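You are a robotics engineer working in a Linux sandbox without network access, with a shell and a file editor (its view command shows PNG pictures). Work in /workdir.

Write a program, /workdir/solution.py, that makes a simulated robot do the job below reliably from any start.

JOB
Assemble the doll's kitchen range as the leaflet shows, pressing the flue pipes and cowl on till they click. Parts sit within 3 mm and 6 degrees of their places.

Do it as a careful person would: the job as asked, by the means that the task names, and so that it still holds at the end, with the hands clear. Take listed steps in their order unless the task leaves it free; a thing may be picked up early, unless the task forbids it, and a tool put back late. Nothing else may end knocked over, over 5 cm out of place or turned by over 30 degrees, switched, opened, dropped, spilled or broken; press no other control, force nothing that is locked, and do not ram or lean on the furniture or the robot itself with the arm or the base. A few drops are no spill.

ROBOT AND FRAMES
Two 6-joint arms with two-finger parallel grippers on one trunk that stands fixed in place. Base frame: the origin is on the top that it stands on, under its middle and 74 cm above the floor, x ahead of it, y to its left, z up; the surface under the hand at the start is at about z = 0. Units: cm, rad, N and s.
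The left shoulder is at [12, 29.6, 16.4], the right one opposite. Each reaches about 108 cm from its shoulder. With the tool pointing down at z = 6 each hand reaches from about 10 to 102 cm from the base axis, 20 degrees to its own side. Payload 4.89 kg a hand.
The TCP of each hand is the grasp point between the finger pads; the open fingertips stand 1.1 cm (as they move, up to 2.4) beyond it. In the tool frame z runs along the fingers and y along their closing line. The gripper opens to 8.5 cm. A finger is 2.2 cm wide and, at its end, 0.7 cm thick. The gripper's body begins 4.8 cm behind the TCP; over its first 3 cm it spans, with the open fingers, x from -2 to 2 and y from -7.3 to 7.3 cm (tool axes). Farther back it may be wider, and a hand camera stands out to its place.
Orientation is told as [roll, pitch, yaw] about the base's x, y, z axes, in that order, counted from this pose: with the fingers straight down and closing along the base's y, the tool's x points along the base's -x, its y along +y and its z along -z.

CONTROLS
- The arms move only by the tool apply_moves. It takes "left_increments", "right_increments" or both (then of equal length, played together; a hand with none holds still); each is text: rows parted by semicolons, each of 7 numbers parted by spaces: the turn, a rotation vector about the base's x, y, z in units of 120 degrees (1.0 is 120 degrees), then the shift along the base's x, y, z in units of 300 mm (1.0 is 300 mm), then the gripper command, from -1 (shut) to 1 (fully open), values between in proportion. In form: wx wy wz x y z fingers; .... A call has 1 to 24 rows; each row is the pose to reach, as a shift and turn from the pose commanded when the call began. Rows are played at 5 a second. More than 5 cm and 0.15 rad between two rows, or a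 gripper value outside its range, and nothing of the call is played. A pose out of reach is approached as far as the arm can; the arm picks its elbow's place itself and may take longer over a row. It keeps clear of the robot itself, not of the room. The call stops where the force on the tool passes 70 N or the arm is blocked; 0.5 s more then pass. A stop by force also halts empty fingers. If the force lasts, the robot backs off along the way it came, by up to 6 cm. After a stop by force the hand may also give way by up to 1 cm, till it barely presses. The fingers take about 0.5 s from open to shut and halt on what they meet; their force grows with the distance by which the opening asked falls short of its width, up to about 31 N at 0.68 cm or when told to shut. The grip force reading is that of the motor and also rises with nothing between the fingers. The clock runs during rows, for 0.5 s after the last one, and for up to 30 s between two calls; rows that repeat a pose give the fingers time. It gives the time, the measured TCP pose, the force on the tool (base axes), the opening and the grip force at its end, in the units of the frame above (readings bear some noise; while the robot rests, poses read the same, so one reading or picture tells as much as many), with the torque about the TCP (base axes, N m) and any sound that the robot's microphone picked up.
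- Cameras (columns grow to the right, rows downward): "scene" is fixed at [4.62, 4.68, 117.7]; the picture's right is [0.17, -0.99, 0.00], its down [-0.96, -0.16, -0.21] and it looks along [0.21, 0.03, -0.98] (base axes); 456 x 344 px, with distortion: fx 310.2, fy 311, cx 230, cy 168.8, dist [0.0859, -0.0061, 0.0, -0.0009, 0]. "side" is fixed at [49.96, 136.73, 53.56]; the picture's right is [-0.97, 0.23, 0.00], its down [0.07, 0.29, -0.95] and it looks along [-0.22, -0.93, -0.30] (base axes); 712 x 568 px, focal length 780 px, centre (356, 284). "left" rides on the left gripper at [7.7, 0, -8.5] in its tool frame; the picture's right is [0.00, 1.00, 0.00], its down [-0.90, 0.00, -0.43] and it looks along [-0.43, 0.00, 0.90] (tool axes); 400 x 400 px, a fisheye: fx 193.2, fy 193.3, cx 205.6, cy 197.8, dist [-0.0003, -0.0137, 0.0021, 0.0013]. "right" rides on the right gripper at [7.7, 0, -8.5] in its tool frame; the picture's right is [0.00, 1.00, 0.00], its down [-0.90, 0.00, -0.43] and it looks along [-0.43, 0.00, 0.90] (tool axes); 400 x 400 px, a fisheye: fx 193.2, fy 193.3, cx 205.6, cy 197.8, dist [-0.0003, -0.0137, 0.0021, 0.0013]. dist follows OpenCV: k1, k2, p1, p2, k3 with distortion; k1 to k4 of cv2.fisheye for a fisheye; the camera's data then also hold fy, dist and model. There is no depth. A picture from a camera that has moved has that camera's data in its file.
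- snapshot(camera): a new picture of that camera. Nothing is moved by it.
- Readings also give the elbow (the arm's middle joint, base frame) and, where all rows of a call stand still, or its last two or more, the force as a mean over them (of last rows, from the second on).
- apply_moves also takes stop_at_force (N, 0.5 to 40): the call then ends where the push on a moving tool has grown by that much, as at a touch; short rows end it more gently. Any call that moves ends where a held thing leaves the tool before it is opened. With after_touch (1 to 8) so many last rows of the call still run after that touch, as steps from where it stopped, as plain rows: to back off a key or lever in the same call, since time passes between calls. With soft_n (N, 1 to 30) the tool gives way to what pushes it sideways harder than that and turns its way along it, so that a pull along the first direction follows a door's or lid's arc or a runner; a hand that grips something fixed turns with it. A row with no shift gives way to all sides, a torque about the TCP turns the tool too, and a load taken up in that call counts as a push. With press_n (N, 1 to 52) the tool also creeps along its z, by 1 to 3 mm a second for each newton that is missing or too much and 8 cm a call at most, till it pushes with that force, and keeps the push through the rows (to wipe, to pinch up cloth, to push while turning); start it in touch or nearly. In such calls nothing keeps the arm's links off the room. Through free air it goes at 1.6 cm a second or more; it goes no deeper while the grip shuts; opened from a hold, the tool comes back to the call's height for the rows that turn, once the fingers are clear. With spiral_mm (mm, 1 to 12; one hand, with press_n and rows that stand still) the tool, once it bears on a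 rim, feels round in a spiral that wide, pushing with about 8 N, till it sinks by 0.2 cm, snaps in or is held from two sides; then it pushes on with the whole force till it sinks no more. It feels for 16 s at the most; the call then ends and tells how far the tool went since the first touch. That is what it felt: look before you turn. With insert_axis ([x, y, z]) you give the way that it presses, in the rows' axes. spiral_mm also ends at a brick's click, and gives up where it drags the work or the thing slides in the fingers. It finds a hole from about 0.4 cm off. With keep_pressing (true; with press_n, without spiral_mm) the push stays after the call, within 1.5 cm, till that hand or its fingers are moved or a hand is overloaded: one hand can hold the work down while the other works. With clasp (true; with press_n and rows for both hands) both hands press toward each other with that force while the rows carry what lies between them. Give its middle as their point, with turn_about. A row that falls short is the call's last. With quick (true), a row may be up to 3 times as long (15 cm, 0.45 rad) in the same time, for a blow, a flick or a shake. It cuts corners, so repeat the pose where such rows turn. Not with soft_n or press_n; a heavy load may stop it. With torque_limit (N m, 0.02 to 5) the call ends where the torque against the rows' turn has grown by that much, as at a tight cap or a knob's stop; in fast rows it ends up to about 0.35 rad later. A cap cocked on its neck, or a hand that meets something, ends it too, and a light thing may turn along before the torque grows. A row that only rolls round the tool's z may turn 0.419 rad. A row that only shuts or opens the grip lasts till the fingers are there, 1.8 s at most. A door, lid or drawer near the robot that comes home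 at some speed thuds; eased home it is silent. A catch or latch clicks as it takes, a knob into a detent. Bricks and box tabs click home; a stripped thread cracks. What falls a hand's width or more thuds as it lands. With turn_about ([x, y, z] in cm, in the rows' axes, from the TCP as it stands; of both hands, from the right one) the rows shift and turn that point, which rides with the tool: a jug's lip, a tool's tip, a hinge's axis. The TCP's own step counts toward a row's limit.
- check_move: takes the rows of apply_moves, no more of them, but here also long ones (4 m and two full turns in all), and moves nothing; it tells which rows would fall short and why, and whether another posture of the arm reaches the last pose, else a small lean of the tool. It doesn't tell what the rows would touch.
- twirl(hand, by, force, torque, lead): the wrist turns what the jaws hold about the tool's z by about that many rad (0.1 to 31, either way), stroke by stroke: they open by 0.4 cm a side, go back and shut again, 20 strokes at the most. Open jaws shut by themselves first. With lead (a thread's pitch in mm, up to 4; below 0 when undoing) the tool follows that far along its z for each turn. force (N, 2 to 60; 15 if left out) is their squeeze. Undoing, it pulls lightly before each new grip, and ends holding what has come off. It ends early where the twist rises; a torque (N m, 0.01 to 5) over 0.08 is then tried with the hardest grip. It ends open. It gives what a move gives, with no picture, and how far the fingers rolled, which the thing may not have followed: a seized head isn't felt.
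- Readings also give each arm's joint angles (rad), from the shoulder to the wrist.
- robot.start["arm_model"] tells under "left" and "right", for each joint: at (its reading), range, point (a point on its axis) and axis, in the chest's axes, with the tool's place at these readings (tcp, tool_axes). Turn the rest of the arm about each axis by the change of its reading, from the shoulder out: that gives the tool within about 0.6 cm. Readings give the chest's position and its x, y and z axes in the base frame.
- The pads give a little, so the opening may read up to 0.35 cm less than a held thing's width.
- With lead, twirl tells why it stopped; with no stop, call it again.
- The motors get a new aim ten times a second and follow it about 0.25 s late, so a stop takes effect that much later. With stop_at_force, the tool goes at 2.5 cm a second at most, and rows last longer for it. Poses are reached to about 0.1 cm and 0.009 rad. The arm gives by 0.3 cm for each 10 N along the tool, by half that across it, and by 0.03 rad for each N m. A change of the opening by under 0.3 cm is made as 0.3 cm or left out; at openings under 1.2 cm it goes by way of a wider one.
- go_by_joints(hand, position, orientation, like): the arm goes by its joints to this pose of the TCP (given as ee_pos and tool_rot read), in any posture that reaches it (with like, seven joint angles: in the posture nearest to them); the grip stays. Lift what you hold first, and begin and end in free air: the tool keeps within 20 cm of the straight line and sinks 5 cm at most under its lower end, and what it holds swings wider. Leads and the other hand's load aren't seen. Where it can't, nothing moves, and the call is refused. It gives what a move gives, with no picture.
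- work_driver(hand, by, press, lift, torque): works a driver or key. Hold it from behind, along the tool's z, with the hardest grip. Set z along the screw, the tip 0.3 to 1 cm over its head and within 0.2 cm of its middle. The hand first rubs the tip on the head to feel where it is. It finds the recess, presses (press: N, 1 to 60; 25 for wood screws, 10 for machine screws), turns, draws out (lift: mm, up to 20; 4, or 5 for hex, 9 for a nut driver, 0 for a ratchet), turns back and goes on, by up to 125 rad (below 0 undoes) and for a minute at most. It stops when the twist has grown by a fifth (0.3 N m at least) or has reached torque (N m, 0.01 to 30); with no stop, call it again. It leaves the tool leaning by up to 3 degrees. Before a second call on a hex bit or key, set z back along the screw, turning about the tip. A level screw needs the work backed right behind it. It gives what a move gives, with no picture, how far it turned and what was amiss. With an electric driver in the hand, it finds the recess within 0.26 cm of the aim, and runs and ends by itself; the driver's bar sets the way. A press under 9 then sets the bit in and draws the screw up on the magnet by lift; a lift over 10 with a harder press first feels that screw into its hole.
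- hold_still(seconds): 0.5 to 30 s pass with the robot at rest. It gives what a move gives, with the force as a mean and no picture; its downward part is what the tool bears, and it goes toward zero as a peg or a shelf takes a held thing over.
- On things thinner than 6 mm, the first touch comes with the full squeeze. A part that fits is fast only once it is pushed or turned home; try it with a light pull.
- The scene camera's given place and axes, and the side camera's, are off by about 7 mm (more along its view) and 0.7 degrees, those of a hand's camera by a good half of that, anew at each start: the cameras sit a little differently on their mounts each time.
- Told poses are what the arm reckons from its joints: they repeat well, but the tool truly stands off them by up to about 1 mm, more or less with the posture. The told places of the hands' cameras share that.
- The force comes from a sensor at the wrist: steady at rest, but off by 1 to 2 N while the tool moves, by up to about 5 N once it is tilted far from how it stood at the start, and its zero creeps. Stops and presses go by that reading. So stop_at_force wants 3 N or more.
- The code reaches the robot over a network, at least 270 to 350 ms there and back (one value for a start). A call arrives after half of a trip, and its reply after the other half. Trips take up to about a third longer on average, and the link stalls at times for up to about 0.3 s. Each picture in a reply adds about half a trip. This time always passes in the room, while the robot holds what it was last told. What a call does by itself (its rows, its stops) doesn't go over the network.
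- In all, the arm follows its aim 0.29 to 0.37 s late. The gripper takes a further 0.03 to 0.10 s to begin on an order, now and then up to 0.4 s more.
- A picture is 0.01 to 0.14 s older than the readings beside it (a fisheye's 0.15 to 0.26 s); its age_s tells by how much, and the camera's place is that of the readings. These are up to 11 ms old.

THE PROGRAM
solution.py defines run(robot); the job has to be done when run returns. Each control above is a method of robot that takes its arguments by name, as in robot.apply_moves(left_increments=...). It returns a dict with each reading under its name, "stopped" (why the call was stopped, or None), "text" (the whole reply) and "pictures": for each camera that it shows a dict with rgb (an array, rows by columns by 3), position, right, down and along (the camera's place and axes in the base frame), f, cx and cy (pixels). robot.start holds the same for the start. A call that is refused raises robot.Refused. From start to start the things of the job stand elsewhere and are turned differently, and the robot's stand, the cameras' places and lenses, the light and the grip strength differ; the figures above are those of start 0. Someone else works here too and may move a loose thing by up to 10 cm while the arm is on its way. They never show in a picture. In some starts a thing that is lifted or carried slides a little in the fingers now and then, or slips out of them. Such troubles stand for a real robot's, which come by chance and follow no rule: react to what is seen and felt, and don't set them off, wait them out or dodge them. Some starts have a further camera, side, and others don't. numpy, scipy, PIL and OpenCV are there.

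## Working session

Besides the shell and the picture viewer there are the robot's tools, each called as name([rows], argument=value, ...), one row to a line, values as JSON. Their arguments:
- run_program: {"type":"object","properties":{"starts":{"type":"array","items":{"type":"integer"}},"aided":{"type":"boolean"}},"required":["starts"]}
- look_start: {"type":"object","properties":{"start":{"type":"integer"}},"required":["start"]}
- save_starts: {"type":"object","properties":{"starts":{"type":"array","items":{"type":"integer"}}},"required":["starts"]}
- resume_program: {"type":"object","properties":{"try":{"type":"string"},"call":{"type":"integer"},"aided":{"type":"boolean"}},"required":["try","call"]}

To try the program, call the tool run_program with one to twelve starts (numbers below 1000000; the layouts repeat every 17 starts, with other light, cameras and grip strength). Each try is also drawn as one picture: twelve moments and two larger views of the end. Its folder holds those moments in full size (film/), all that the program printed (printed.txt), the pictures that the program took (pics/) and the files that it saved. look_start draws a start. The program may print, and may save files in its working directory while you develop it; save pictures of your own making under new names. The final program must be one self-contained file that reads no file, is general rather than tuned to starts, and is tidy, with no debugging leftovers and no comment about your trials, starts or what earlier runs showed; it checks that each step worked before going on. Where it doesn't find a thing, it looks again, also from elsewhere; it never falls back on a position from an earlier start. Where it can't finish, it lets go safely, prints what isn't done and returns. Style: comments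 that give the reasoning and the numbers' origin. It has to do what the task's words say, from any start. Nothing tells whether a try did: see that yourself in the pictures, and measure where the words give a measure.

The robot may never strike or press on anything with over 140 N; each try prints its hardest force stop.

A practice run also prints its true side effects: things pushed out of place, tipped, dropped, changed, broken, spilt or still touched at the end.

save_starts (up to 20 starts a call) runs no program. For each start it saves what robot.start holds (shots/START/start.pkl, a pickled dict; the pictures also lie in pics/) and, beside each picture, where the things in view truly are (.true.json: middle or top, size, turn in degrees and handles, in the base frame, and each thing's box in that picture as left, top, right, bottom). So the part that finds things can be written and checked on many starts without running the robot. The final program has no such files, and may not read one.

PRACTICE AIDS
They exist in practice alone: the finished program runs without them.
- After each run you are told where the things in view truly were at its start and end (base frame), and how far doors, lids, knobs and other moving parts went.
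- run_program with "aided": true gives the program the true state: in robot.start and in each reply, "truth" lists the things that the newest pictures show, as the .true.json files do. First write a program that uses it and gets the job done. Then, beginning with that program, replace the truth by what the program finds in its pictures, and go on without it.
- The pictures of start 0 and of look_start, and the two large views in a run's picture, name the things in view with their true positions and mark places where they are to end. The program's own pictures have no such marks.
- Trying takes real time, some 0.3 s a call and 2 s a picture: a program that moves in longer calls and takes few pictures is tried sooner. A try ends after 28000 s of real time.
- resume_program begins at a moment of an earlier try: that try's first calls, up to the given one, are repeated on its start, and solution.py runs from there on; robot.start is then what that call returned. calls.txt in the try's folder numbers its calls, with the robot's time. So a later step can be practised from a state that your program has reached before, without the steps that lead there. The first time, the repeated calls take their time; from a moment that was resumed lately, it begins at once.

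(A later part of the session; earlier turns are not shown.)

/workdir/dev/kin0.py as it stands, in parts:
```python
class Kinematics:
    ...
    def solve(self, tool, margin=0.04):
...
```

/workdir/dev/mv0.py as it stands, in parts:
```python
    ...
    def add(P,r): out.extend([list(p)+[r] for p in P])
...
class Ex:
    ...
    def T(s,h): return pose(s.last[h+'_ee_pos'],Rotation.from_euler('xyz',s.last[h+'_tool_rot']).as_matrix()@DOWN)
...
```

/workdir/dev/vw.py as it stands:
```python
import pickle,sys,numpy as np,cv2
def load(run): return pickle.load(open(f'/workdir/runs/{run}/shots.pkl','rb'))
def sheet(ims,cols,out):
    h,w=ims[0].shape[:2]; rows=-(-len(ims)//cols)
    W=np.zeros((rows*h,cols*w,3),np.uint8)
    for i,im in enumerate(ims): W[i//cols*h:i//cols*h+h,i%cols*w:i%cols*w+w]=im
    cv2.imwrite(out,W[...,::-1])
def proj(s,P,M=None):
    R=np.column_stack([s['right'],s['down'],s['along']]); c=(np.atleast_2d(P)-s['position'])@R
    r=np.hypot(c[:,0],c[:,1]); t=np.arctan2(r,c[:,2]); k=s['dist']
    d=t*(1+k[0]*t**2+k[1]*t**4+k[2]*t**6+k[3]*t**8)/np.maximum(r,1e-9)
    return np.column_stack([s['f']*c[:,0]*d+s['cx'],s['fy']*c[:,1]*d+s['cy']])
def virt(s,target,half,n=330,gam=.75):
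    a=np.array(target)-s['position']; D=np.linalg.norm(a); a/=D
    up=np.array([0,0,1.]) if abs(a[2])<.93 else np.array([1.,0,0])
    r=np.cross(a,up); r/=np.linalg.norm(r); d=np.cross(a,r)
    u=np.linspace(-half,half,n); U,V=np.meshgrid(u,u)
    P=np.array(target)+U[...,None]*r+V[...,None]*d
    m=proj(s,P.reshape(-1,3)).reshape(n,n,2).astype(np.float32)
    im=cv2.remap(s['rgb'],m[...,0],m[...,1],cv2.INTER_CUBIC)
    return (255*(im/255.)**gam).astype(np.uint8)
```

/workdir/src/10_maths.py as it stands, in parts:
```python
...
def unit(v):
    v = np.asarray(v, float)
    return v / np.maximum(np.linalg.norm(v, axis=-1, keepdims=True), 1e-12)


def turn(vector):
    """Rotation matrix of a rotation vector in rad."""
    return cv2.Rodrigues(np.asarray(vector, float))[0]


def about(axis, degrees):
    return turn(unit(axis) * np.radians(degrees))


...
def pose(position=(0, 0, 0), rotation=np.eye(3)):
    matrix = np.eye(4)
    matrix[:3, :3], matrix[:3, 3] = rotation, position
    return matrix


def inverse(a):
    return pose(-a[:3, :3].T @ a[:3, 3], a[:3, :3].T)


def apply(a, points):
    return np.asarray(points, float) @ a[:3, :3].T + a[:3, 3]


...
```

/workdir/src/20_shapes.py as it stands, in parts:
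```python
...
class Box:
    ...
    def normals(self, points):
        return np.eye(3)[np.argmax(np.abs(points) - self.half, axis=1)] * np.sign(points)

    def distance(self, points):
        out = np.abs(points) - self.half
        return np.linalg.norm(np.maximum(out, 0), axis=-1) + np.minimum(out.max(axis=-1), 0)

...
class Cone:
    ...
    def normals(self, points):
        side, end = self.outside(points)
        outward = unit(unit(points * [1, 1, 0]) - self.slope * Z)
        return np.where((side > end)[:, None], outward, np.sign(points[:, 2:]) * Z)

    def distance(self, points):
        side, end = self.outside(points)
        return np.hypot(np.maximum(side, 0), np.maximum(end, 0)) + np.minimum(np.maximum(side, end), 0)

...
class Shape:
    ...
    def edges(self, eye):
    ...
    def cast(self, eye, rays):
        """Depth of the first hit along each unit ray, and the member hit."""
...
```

View /tmp/a.png

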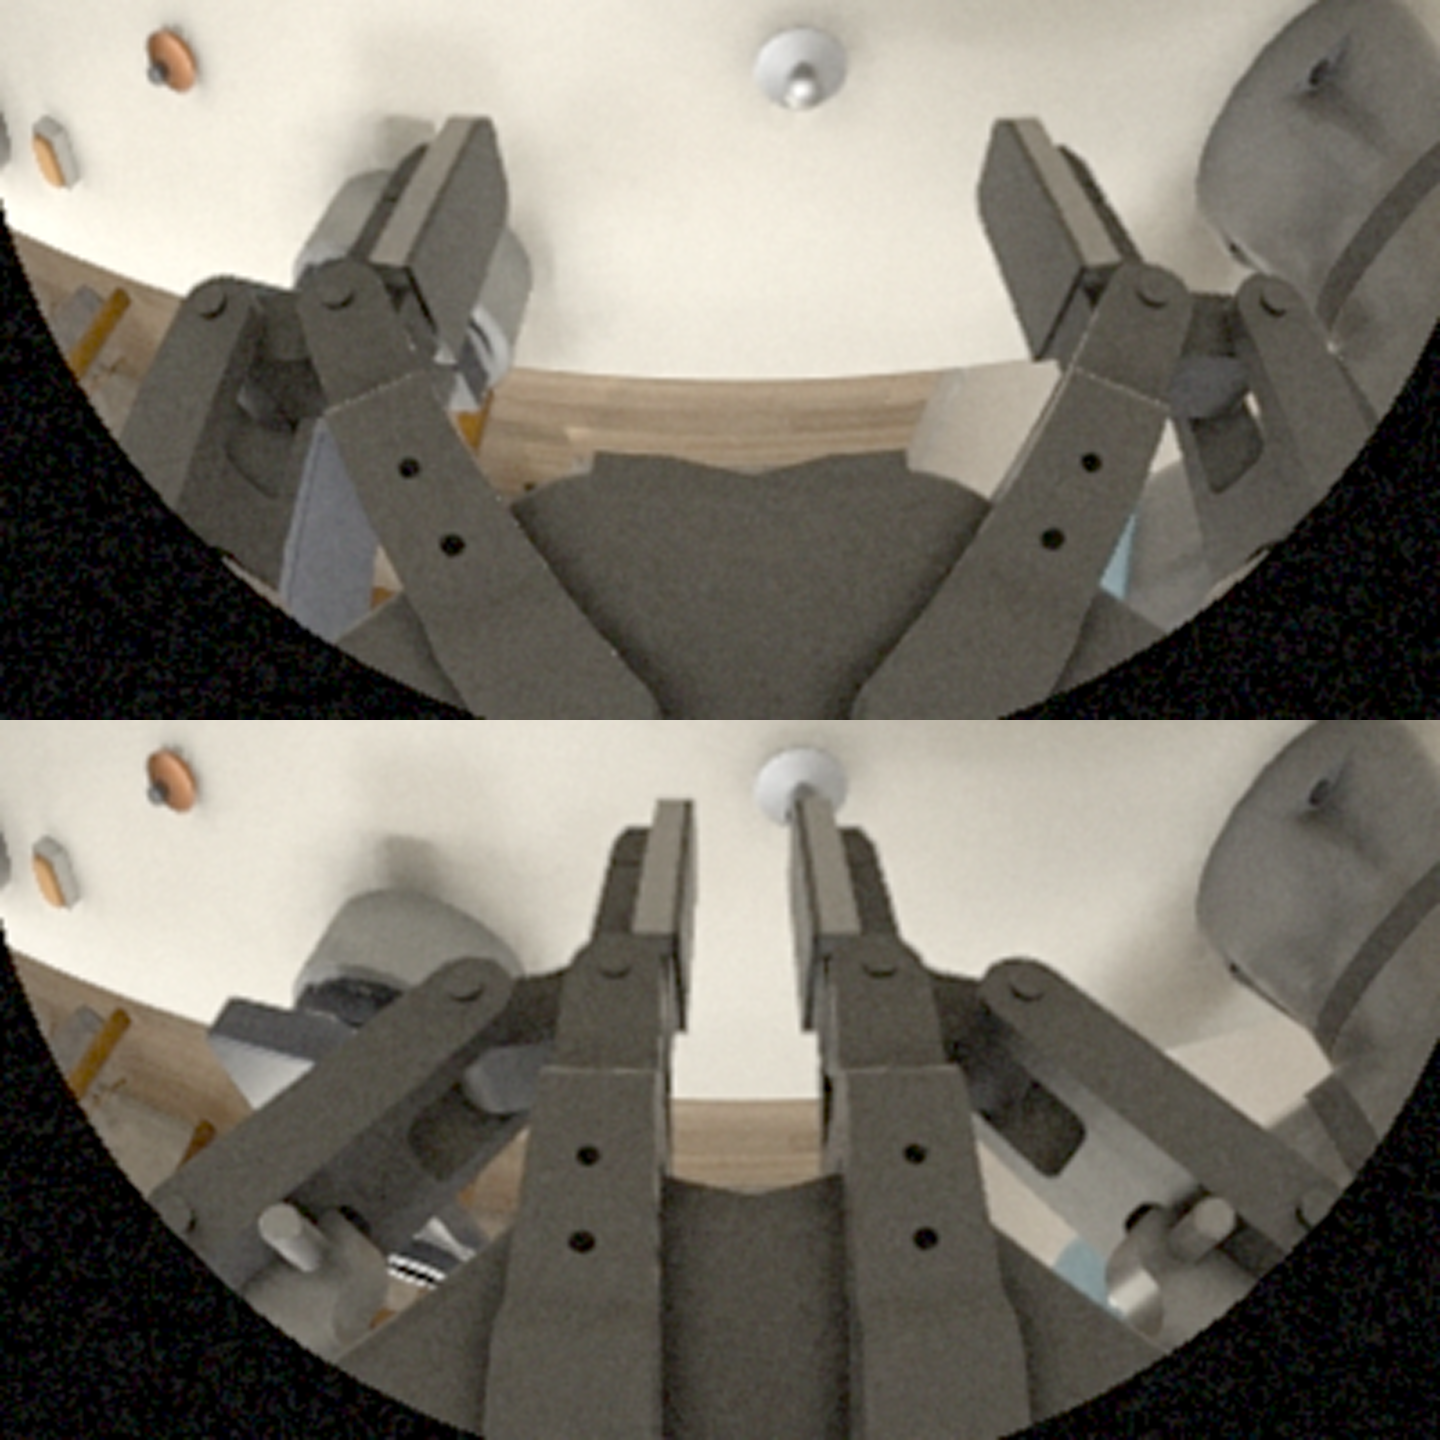

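```bash
cd /workdir && cat > dev/meas.py <<'E'
# offline measuring tool: fits model dimensions, hand-eye and per-view offsets to edges
import sys,pickle; sys.path.insert(0,'/workdir/dev')
exec(open('/workdir/src/10_maths.py').read()); exec(open('/workdir/src/20_shapes.py').read())
from vw import load,sheet
MOUNT=pose([7.68,0,-8.45],np.array([[0,1,0],[-.9028,0,-.43],[-.43,0,.9028]]).T)
def nudge(x): return pose(x[:3],turn(x[3:6]))
class Pic:
    def __init__(s,d):
        s.d=d; s.rgb=d['rgb']; s.f=np.array([d['f'],d['fy']]); s.c=np.array([d['cx'],d['cy']]); s.k=d['dist']; s.hand=d['hand']
        U,_,V=np.linalg.svd(np.column_stack([d['right'],d['down'],d['along']])); s.told=pose(d['position'],U@V)
        s.im=cv2.GaussianBlur(s.rgb.astype(np.float32),(0,0),.6)
    def px(s,c):
        r=np.hypot(c[:,0],c[:,1]); t=np.arctan2(r,c[:,2]); k=s.k; t2=t*t
        return c[:,:2]*(t*(1+t2*(k[0]+t2*(k[1]+t2*(k[2]+t2*k[3]))))/np.maximum(r,1e-9))[:,None]*s.f+s.c
    def rays(s,uv):
        m=(uv-s.c)/s.f; d=np.linalg.norm(m,axis=1); t=d.copy(); k=s.k
        for _ in range(4): t2=t*t; t=d/(1+t2*(k[0]+t2*(k[1]+t2*(k[2]+t2*k[3]))))
        return np.column_stack([m*(np.sin(t)/np.maximum(d,1e-9))[:,None],np.cos(t)])
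def outline(pic,shape,rel,mask=None,off=.6):
    eye=inverse(rel)[:3,3]; P,T=shape.edges(eye); idx=np.arange(len(P))
    uv=pic.px(apply(rel,P)); t=pic.px(apply(rel,P+.01*T))-uv; n=unit(t)[:,::-1]*[1,-1]
    ok=(np.linalg.norm(uv-pic.c,axis=1)<200)&(uv>5).all(1)&(uv<394).all(1)
    if mask is not None: ok&=~mask[np.clip(uv[:,1],0,399).astype(int),np.clip(uv[:,0],0,399).astype(int)]
    idx=idx[ok]
    if not len(idx): return idx,uv[idx],n[idx],np.zeros(0,bool)
    D=np.linalg.norm(P[idx]-eye,axis=1); d,_=shape.cast(eye,(P[idx]-eye)/D[:,None])
    idx=idx[(d>D-.03)&(np.abs(shape.distance(P[idx]))<.02)]
    if not len(idx): return idx,uv[idx],n[idx],np.zeros(0,bool)
    side=[]
    for s in(-off,off):
        r=pic.rays(uv[idx]+s*n[idx])@rel[:3,:3]; d,m=shape.cast(eye,r); hit=np.isfinite(d); d=np.where(hit,d,100)
        side.append((d,np.where(hit,shape.paints[m],'-'),shape.normals(eye+r*d[:,None],m)))
    a,b=side; strong=a[1]!=b[1]
    weak=(a[1]!='-')&(((a[2]*b[2]).sum(1)<.8)|(np.abs(a[0]-b[0])>.5))
    k=strong|weak
    return idx[k],uv[idx[k]],n[idx[k]],strong[k]
def search(pic,uv,n,R):
    s=np.arange(-R-1,R+1.01,.5); t=n[:,::-1]*[1,-1]; pr=0
    for w in(-1.2,0,1.2):
        m=(uv[:,None]+s[None,:,None]*n[:,None]+w*t[:,None]).astype(np.float32)
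        pr=pr+cv2.remap(pic.im,m[...,0],m[...,1],cv2.INTER_CUBIC)/3
    g=np.linalg.norm(pr[:,2:]-pr[:,:-2],axis=2); s=s[1:-1]
    pk=(g[:,1:-1]>=g[:,2:])&(g[:,1:-1]>=g[:,:-2])
    sc=pk*g[:,1:-1]**.7*np.exp(-.5*(s[1:-1]/(R*.6))**2); j=sc.argmax(1)+1; i=np.arange(len(uv))
    a,b,c=g[i,j-1],g[i,j],g[i,j+1]
    return s[j]+.25*np.clip((a-c)/np.minimum(a-2*b+c,-1e-6),-1,1),np.where(sc.max(1)>0,b,0)
_gm={}
def gmask(pic):
    if pic.hand not in _gm:
        S=[s for s in load('004_start0')[7:] if s['hand']==pic.hand]
        m=np.percentile(np.array([s['rgb'].max(2) for s in S]),75,axis=0)<95
        m[:225]=False; _gm[pic.hand]=cv2.dilate(m.astype(np.uint8),np.ones((7,7)))>0
    return _gm[pic.hand]
def fitall(items,par,free,sched,vsig=(.04,.002),quiet=False,mask=gmask):
    """items: (pic, make(par)->shape, place(par)->pose or None for tool frame, key). par dict; free {name:sigma}. hand-eye: par['he_<hand>i']"""
    names=list(free); x0=np.array([par[k] for k in names],float); sig=np.array([free[k] for k in names]); x=x0.copy()
    pics=list({id(i[0]):i[0] for i in items}.values())
    for p in pics:
        if not hasattr(p,'v'): p.v=np.zeros(6)
    def P(x): return {**par,**dict(zip(names,x))}
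    for R in sched:
        p0=P(x); cache={}
        def shp(mk,p,j):
            key=(id(mk),j)
            if key not in cache:
                if j>=0 and names[j] not in used[id(mk)]: return cache[(id(mk),-1)]
                cache[key]=mk(p)
            return cache[key]
        used={}
        for it in items:
            class Spy(dict):
                def __getitem__(s,k): s.u.add(k); return dict.__getitem__(s,k)
            if id(it[1]) not in used: sp=Spy(p0); sp.u=set(); cache[(id(it[1]),-1)]=it[1](sp); used[id(it[1])]=sp.u
        n=len(x)+6*len(pics); H=np.zeros((n,n)); g=np.zeros(n); res=[]
        for pic,mk,pl in items:
            sh=shp(mk,p0,-1); r0=rel(pic,pl,p0); idx,uv,nn,strong=outline(pic,sh,r0,mask(pic) if (mask and pl) else None)
            if R>3: idx,uv,nn,strong=idx[strong],uv[strong],nn[strong],strong[strong]
            if len(idx)<5: continue
            e,st=search(pic,uv,nn,R); w=st**2/(st**2+8**2)/(1+(e/(R*.25))**2)**2/.3**2*.3
            eye=inverse(r0)[:3,3]; P0=sh.edges(eye)[0]; J=np.zeros((len(idx),n))
            for j in range(len(x)):
                xx=x.copy(); xx[j]+=1e-5; p=P(xx); s2=shp(mk,p,j); r2=rel(pic,pl,p)
                if s2 is sh and (r2==r0).all(): continue
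                P2=P0 if s2 is sh else s2.edges(eye)[0]
                if len(P2)==len(P0): J[:,j]=((pic.px(apply(r2,P2[idx]))-uv)*nn).sum(1)/1e-5
            if pl:
                o=len(x)+6*[id(p) for p in pics].index(id(pic))
                for j in range(6):
                    pic.v[j]+=1e-5; J[:,o+j]=((pic.px(apply(rel(pic,pl,p0),P0[idx]))-uv)*nn).sum(1)/1e-5; pic.v[j]-=1e-5
            H+=J.T@(J*w[:,None]); g+=J.T@(w*e); res.append(np.abs(e[st>8]))
        s=np.concatenate([sig]+[np.repeat(vsig,3)]*len(pics)); cur=np.concatenate([x-x0]+[p.v for p in pics])
        Hh=H+np.diag(1/s**2); d=np.linalg.solve(Hh,g-cur/s**2); x+=d[:len(x)]
        for i,p in enumerate(pics): p.v+=d[len(x)+6*i:len(x)+6*i+6]
    sd=np.sqrt(np.diag(np.linalg.inv(Hh)))
    if not quiet: print('med res %.2f'%np.median(np.concatenate(res)),' '.join('%s=%.3f%s'%(k,v,'' if e<.012 else '(%.2f)'%e) for k,v,e in zip(names,x,sd)))
    return P(x)
def he(p,hand): return nudge(np.array([p.get('he_%s%d'%(hand[0],i),0) for i in range(6)]))
def rel(pic,pl,p):
    if pl is None: return inverse(MOUNT@he(p,pic.hand))
    return inverse(pic.told@nudge(getattr(pic,'v',np.zeros(6)))@he(p,pic.hand))@pl(p)
def draw(pic,shape,r,size=600,gam=.6,pad=8,mask=None):
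    idx,uv,n,st=outline(pic,shape,r,mask)
    lo=uv.min(0)-pad; hi=uv.max(0)+pad; c=(lo+hi)/2; z=size/(hi-lo).max()
    M=np.array([[-z,0,size/2+z*c[0]],[0,-z,size/2+z*c[1]]])
    im=cv2.warpAffine((255*(pic.rgb/255.)**gam).astype(np.uint8),M,(size,size),flags=cv2.INTER_CUBIC)
    for p,s in zip(uv@M[:,:2].T+M[:,2],st): cv2.circle(im,(int(p[0]*4),int(p[1]*4)),4,(255,0,0) if s else (255,255,0),-1,cv2.LINE_AA,2)
    return im
E
cat > /tmp/r1.py <<'E'
from meas import *
S3=[Pic(s) for s in load('003_start0')]; S4=[Pic(s) for s in load('004_start0')]
def plinth(p): return Shape([Box((-5.25,5.25),(-9,9),(0,p['pz']),'p'),Box((p['xf'],p['xb']),(-p['w'],p['w']),(p['z0'],8.4),'g')])
place=lambda p:pose([p['X'],p['Y'],.9],about(Z,p['yaw']))
par=dict(X=24.25,Y=7,yaw=0,pz=1.,xf=-1.9,xb=3.3,w=6.3,z0=2.,**{'he_r%d'%i:0 for i in range(6)})
free=dict(X=.1,Y=.1,pz=.3,xf=.5,xb=.5,w=.5,z0=.3,**{'he_r%d'%i:(.4 if i<3 else .01) for i in range(6)})
its=[(S3[i],plinth,place) for i in(0,1,2,3,4,16,17,18)]
par=fitall(its,par,free,[8,8,6,6,4,4,4,4])
its+=[(S4[i],plinth,place) for i in(19,20,21)]
par=fitall(its,par,free,[8,6,4,4,4,4,3.1,3.1])
pickle.dump(par,open('/tmp/par.pkl','wb'))
sheet([draw(i[0],plinth(par),rel(i[0],place,par),400) for i in [its[k] for k in(0,1,3,5,6,8,9,10)]],4,'/tmp/a.png')
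E
cd dev && PYTHONPATH=. python3 /tmp/r1.py
```

```text
Traceback (most recent call last):
  File "/tmp/r1.py", line 1, in <module>
    from meas import *
  File "/workdir/dev/meas.py", line 3, in <module>
    exec(open('/workdir/src/10_maths.py').read()); exec(open('/workdir/src/20_shapes.py').read())
    ~~~~^^^^^^^^^^^^^^^^^^^^^^^^^^^^^^^^^^^^^^^^^
  File "<string>", line 3, in <module>
ModuleNotFoundError: No module named 'cv2'
```

View /tmp/a.png

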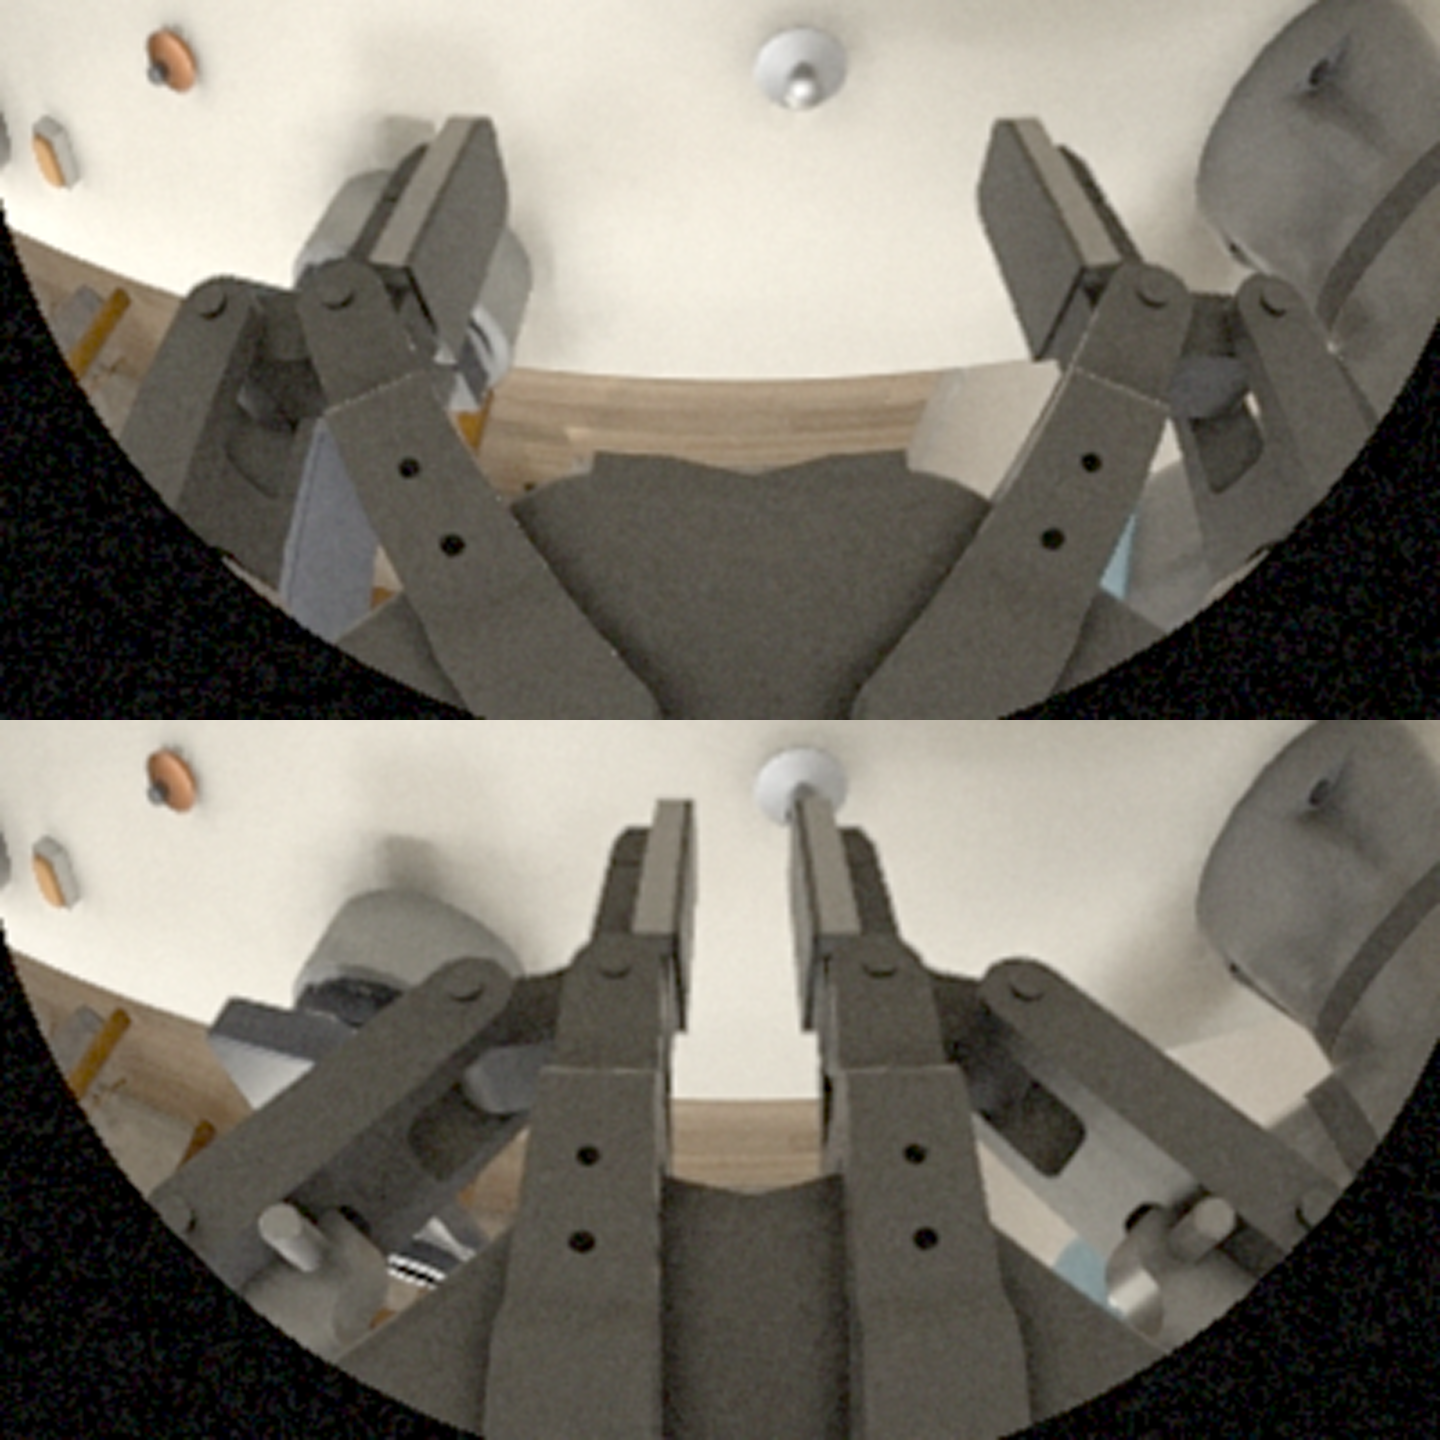

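```bash
cd /workdir && cat > py <<'E'
#!/bin/sh
PYTHONPATH=$PYTHONPATH:/workdir/dev OMP_NUM_THREADS=1 OPENBLAS_NUM_THREADS=1 exec python3 "$@"
E
chmod +x py; rm /tmp/a.png; time ./py /tmp/r1.py
```

```text
med res 0.14 X=24.250(0.02) Y=6.929(0.02) pz=1.201(0.01) xf=-1.812 xb=3.758 w=6.192 z0=2.428(0.02) he_r0=-0.181(0.02) he_r1=0.009(0.03) he_r2=0.214(0.02) he_r3=-0.000 he_r4=0.011 he_r5=-0.004
med res 0.15 X=24.278(0.02) Y=6.928(0.01) pz=1.141 xf=-1.820 xb=3.726 w=6.178 z0=2.444 he_r0=-0.176(0.02) he_r1=0.006(0.02) he_r2=0.312(0.01) he_r3=-0.000 he_r4=0.011 he_r5=-0.004
real	0m2.516s
user	0m1.943s
sys	0m0.430s
```

View /tmp/a.png

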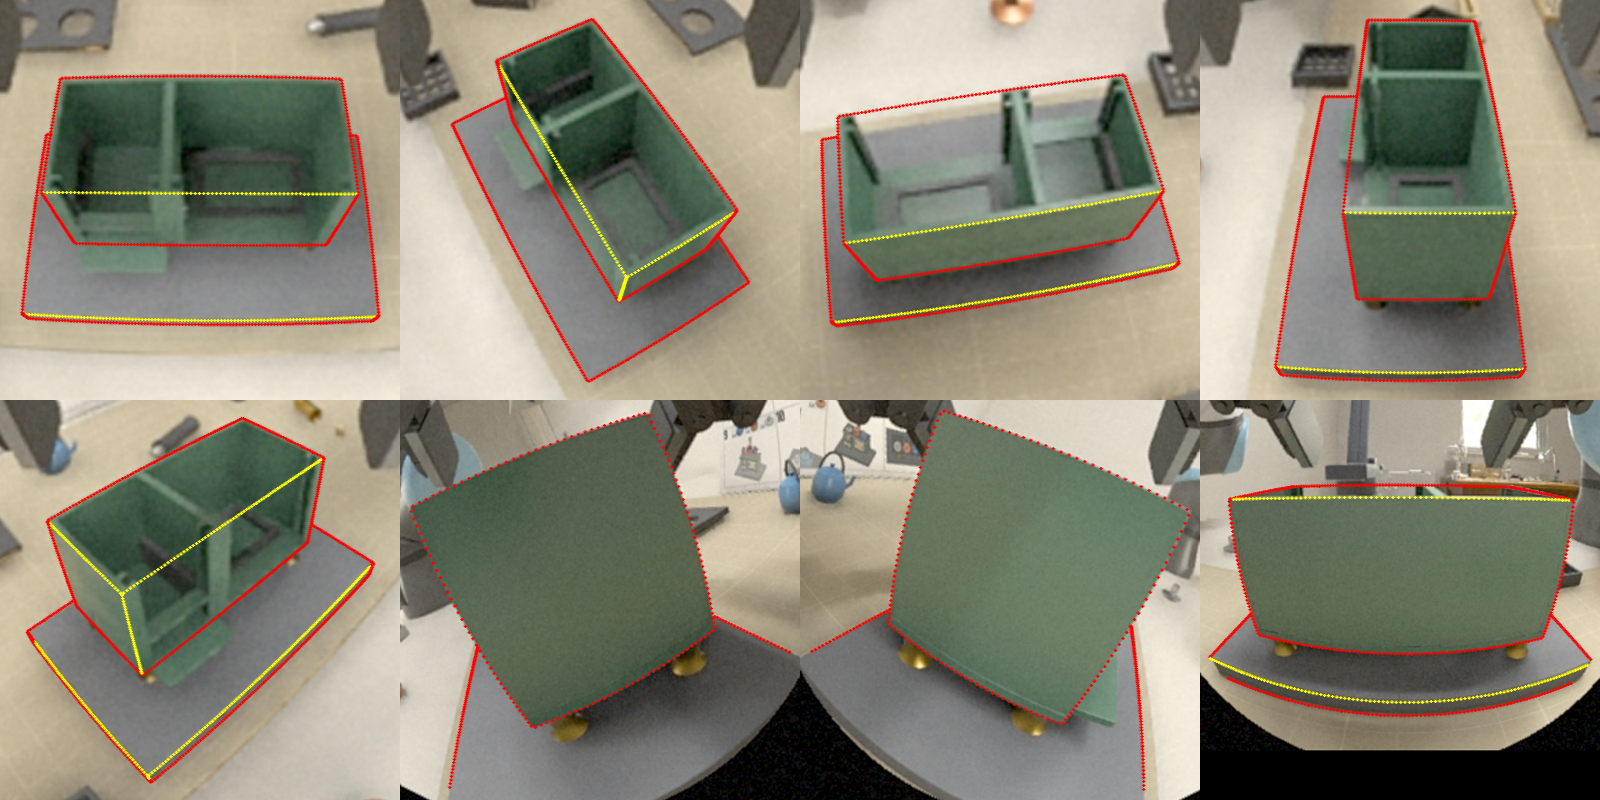

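```bash
cd /workdir && cat > dev/rng.py <<'E'
from meas import *
S3=[Pic(s) for s in load('003_start0')]; S4=[Pic(s) for s in load('004_start0')]
def rng(p):
    t=p['t']; w=p['w']; d=p['d']; f=p['fl']; H=p['H']; a=p['da']; b=p['db']; xf=p['xf']
    S=[Box((-6.2,4.3),(-9,9),(0,p['pz']),'p'),Box((xf,d),(-w,w),(p['z0'],f),'g'),Box((d-t,d),(-w,w),(f,H),'g')]
    S+=[Box((xf,d),y,(f,H),'g') for y in((-w,-w+t),(a,b),(w-t,w))]
    for y,s in((-w+t,1),(a,-1),(b,1),(w-t,-1)):
        S+=[Box((xf,p['g0']),(y,y+s*p['lip']),(f,p['H2']),'g'),Box((p['g1'],p['g2']),(y,y+s*p['lip2']),(p['lz'] if y>a else f,p['H2']),'g')]
    S+=[Box((xf,p['sx']),(b,w-t),(p['s0'],p['s1']),'g')]
    S+=[Box((p['ax'],xf),(p['ay0'],p['ay1']),(p['z0'],f),'g')]
    S+=[Box((p['lx0'],p['lx1']),(y,y+s*p['lw']),(p['l0'],p['l1']),'k') for y,s in((b,1),(w-t,-1))]
    cx,cy,hx,hy,rt=p['rx'],p['ry'],p['rhx'],p['rhy'],p['rt']
    S+=[Box((cx+s*hx,cx+s*(hx+rt)),(cy-hy-rt,cy+hy+rt),(f,p['rz']),'k') for s in(-1,1)]
    S+=[Box((cx-hx,cx+hx),(cy+s*hy,cy+s*(hy+rt)),(f,p['rz']),'k') for s in(-1,1)]
    return Shape(S)
place=lambda p:pose([p['X'],p['Y'],.9],about(Z,p['yaw']))
E
cat > /tmp/r2.py <<'E'
from rng import *
par=pickle.load(open('/tmp/par.pkl','rb'))
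par.update(X=25.22,pz=1.2,t=.3,w=6.2,d=2.8,xf=-2.8,fl=2.7,z0=2.4,H=8.4,H2=8.3,da=1.15,db=1.45,g0=-2.55,g1=-2.15,g2=-1.9,lip=.4,lip2=.4,lz=4.6,sx=-1.9,s0=4.3,s1=4.6,ax=-4.3,ay0=1.9,ay1=5.5,lx0=-1.9,lx1=2.5,lw=.4,l0=4.3,l1=4.6,rx=.3,ry=-2.4,rhx=1.25,rhy=2.15,rt=.3,rz=3.)
its=[(S3[i],rng,place) for i in(0,1,2,3,4,16,17,18)]+[(S4[i],rng,place) for i in range(7,22)]
free=dict(X=.1,Y=.1,yaw=.2,**{'he_r%d'%i:(.4 if i<3 else .01) for i in range(6)})
par=fitall(its,par,free,[5,4,4,4])
free.update({k:.1 for k in 't w d xf fl z0 H2 da db g0 g1 g2 lip lip2 sx s0 s1 ax ay0 ay1 lx0 lw l0 l1 rx ry rhx rhy rt rz pz'.split()})
par=fitall(its,par,free,[6,5,4,4,3,3,2,2])
pickle.dump(par,open('/tmp/par2.pkl','wb'))
sheet([draw(S4[k],rng(par),rel(S4[k],place,par),640,.5,mask=gmask(S4[k])) for k in(7,8,12,13,17,10)],3,'/tmp/a.png')
E
time ./py /tmp/r2.py
```

```text
med res 0.28 X=25.194 Y=6.935 yaw=0.075(0.05) he_r0=-0.184 he_r1=-0.014 he_r2=0.286 he_r3=-0.000 he_r4=0.012 he_r5=-0.005
med res 0.27 X=25.187 Y=6.940 yaw=0.045(0.04) he_r0=-0.165 he_r1=-0.032 he_r2=0.316 he_r3=-0.000 he_r4=0.010 he_r5=-0.004 t=0.293 w=6.209 d=2.789 xf=-2.794 fl=2.822 z0=2.399 H2=8.373 da=1.103 db=1.508 g0=-2.629 g1=-2.208 g2=-2.016 lip=0.394 lip2=0.389 sx=-2.030 s0=4.342 s1=4.618 ax=-4.181 ay0=1.782 ay1=5.648 lx0=-1.999(0.01) lw=0.389 l0=4.570 l1=4.579 rx=0.259 ry=-2.409 rhx=1.226 rhy=2.202 rt=0.357 rz=2.859 pz=1.144
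real	0m12.644s
user	0m12.220s
sys	0m0.401s
```

View /tmp/a.png

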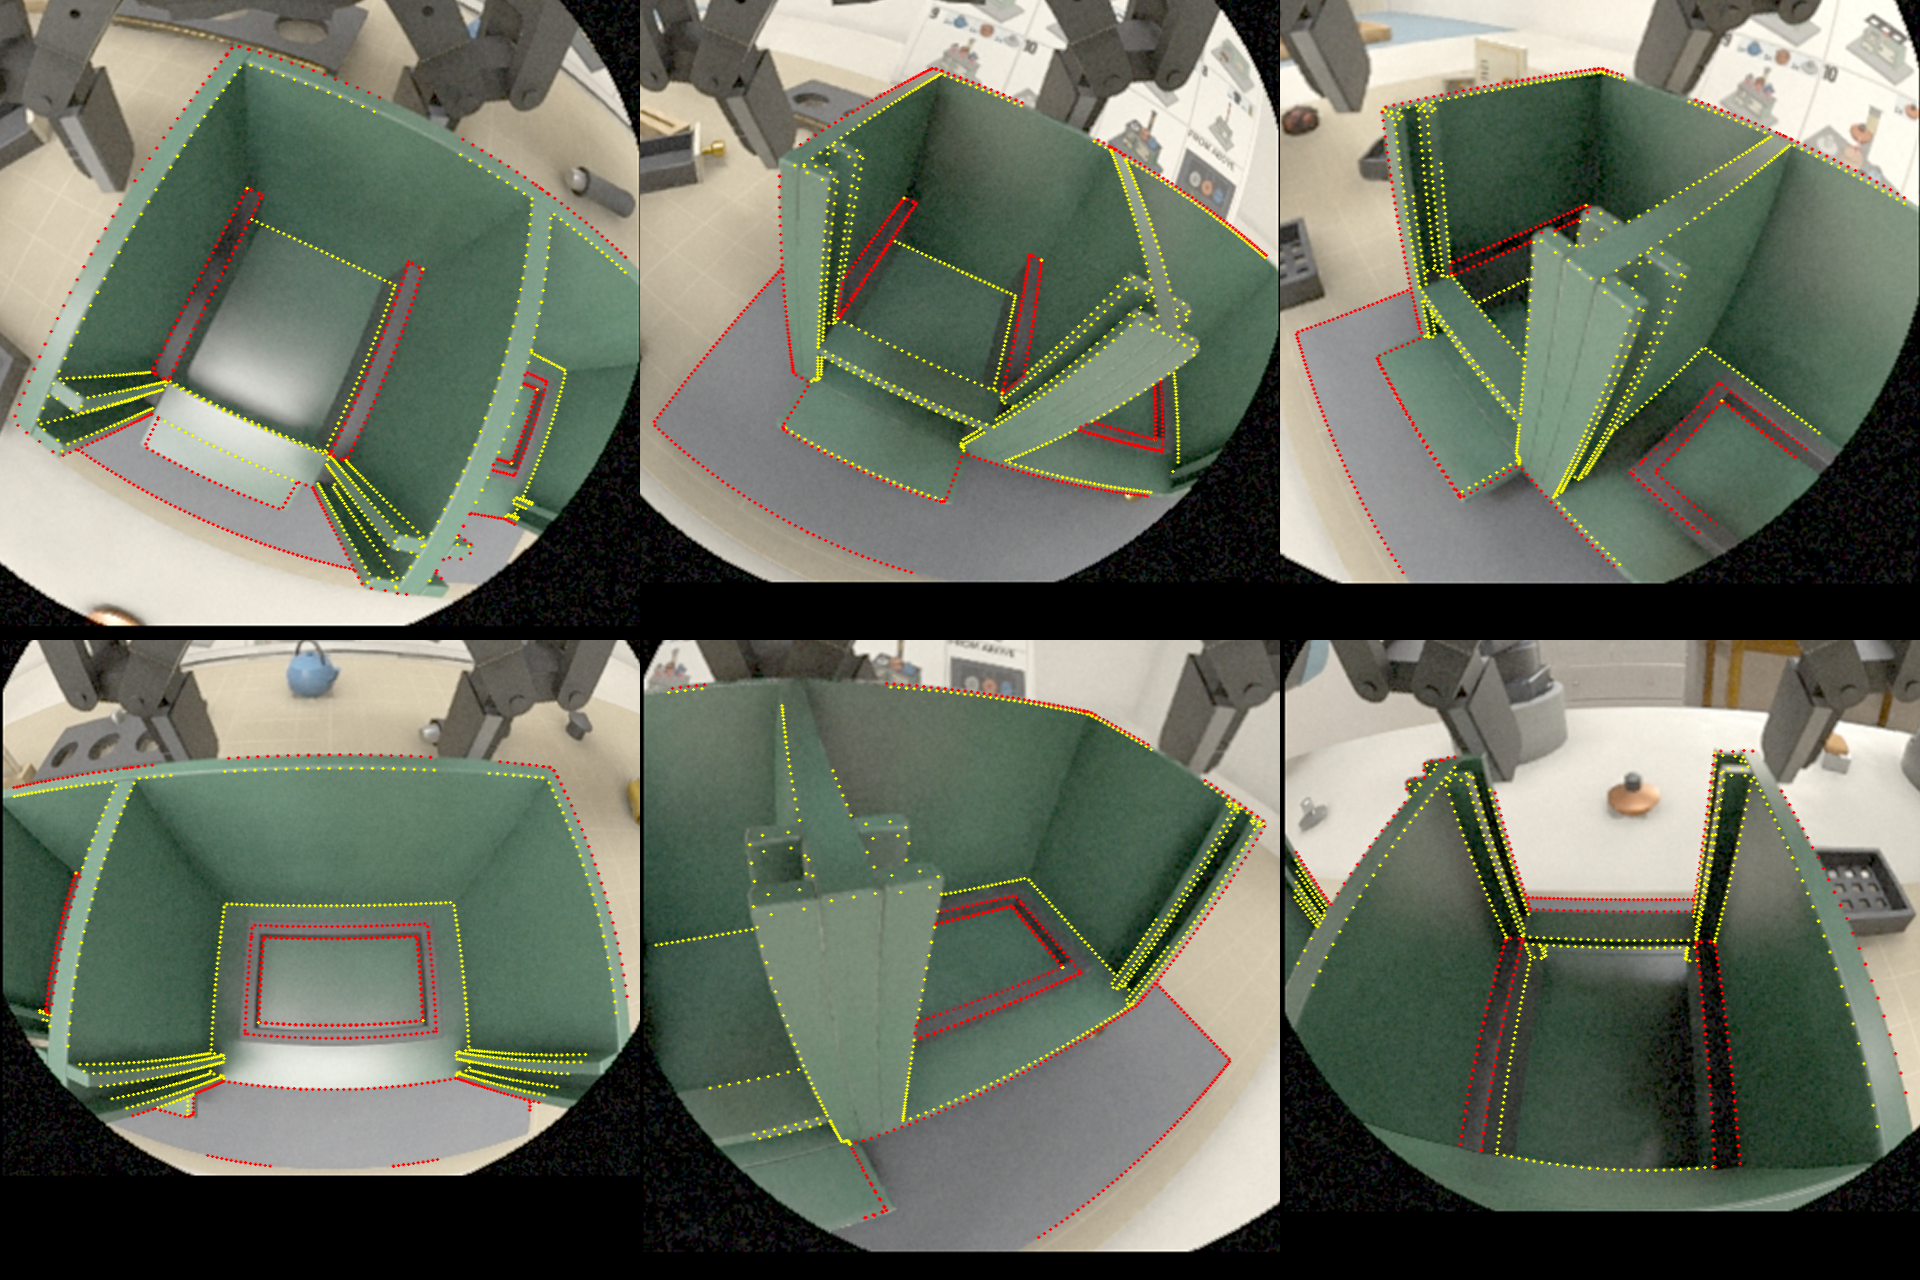

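```bash
cd /workdir && sed -i "s/S+=\[Box((xf,d),y,(f,H),'g') for y in((-w,-w+t),(a,b),(w-t,w))\]/S+=[Box((xf,d),y,(f,H),'g') for y in((-w,-w+t),(w-t,w))]+[Box((xf,d),(a,b),(f,p['Hd']),'g'),Box((xf,p['g0']),(a,b),(f,p['H2']),'g')]/; s/(p\['l0'\],p\['l1'\])/(f,p['l1'])/; s/(p\['lz'\] if y>a else f,p\['H2'\])/(p['lz'] if y>a else f,p['H3'])/" dev/rng.py && cat > /tmp/r2.py <<'E'
from rng import *
par=pickle.load(open('/tmp/par2.pkl','rb'))
par.update(Hd=8.1,H3=8.37,rz=3.1,rt=.4,rhx=1.25,rhy=2.15,rx=.3,lw=.45,l1=4.5,fl=2.75)
its=[(S3[i],rng,place) for i in(0,1,2,3,4,16,17,18)]+[(S4[i],rng,place) for i in range(7,22)]
free=dict(X=.1,Y=.1,yaw=.2,**{'he_r%d'%i:(.4 if i<3 else .01) for i in range(6)})
par=fitall(its,par,free,[5,4,3,3])
free.update({k:.1 for k in 't w d xf fl z0 H2 H3 Hd da db g0 g1 g2 lip lip2 sx s0 s1 ax ay0 ay1 lx0 lw l1 rx ry rhx rhy rt rz pz'.split()})
par=fitall(its,par,free,[3,3,3,3,3,3,2,2,2])
pickle.dump(par,open('/tmp/par3.pkl','wb'))
ims=[]
for k,c,h in[(17,[-2.3,1.3,8],1.5),(12,[-2.3,1.3,8],1.5),(7,[-2.3,5.6,8],1.5),(18,[-2.3,-5.6,8],1.5),(14,[0,-2.4,3],3.5),(8,[-1,3.7,4],3.5)]:
    pic=S4[k]; r=rel(pic,place,par); c=apply(r,np.array([c],float)); u=pic.px(c)[0]; z=260/(h/np.linalg.norm(c)*193)
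    M=np.array([[-z,0,260+z*u[0]],[0,-z,260+z*u[1]]])
    im=cv2.warpAffine((255*np.clip(pic.rgb/150.,0,1)**.6).astype(np.uint8),M,(520,520),flags=cv2.INTER_CUBIC)
    idx,uv,n,st=outline(pic,rng(par),r)
    for p in uv@M[:,:2].T+M[:,2]: cv2.circle(im,(int(p[0]),int(p[1])),1,(255,0,0),-1)
    ims.append(im)
sheet(ims,3,'/tmp/a.png')
E
time ./py /tmp/r2.py
```

```text
med res 0.36 X=25.190 Y=6.933 yaw=0.054(0.04) he_r0=-0.173 he_r1=-0.044 he_r2=0.317 he_r3=-0.001 he_r4=0.011 he_r5=-0.004
med res 0.27 X=25.182 Y=6.941 yaw=0.036(0.04) he_r0=-0.167 he_r1=-0.037 he_r2=0.312 he_r3=-0.000 he_r4=0.010 he_r5=-0.004 t=0.292 w=6.214 d=2.793 xf=-2.794 fl=2.812 z0=2.392 H2=8.409 H3=8.405 Hd=8.091 da=1.097 db=1.508 g0=-2.626 g1=-2.207 g2=-2.014 lip=0.397 lip2=0.396 sx=-2.027 s0=4.343 s1=4.609 ax=-4.177 ay0=1.769 ay1=5.726 lx0=-2.041(0.02) lw=0.390 l1=4.575 rx=0.243 ry=-2.391 rhx=1.257 rhy=2.180 rt=0.412 rz=3.081 pz=1.143
real	0m16.157s
user	0m15.733s
sys	0m0.404s
```

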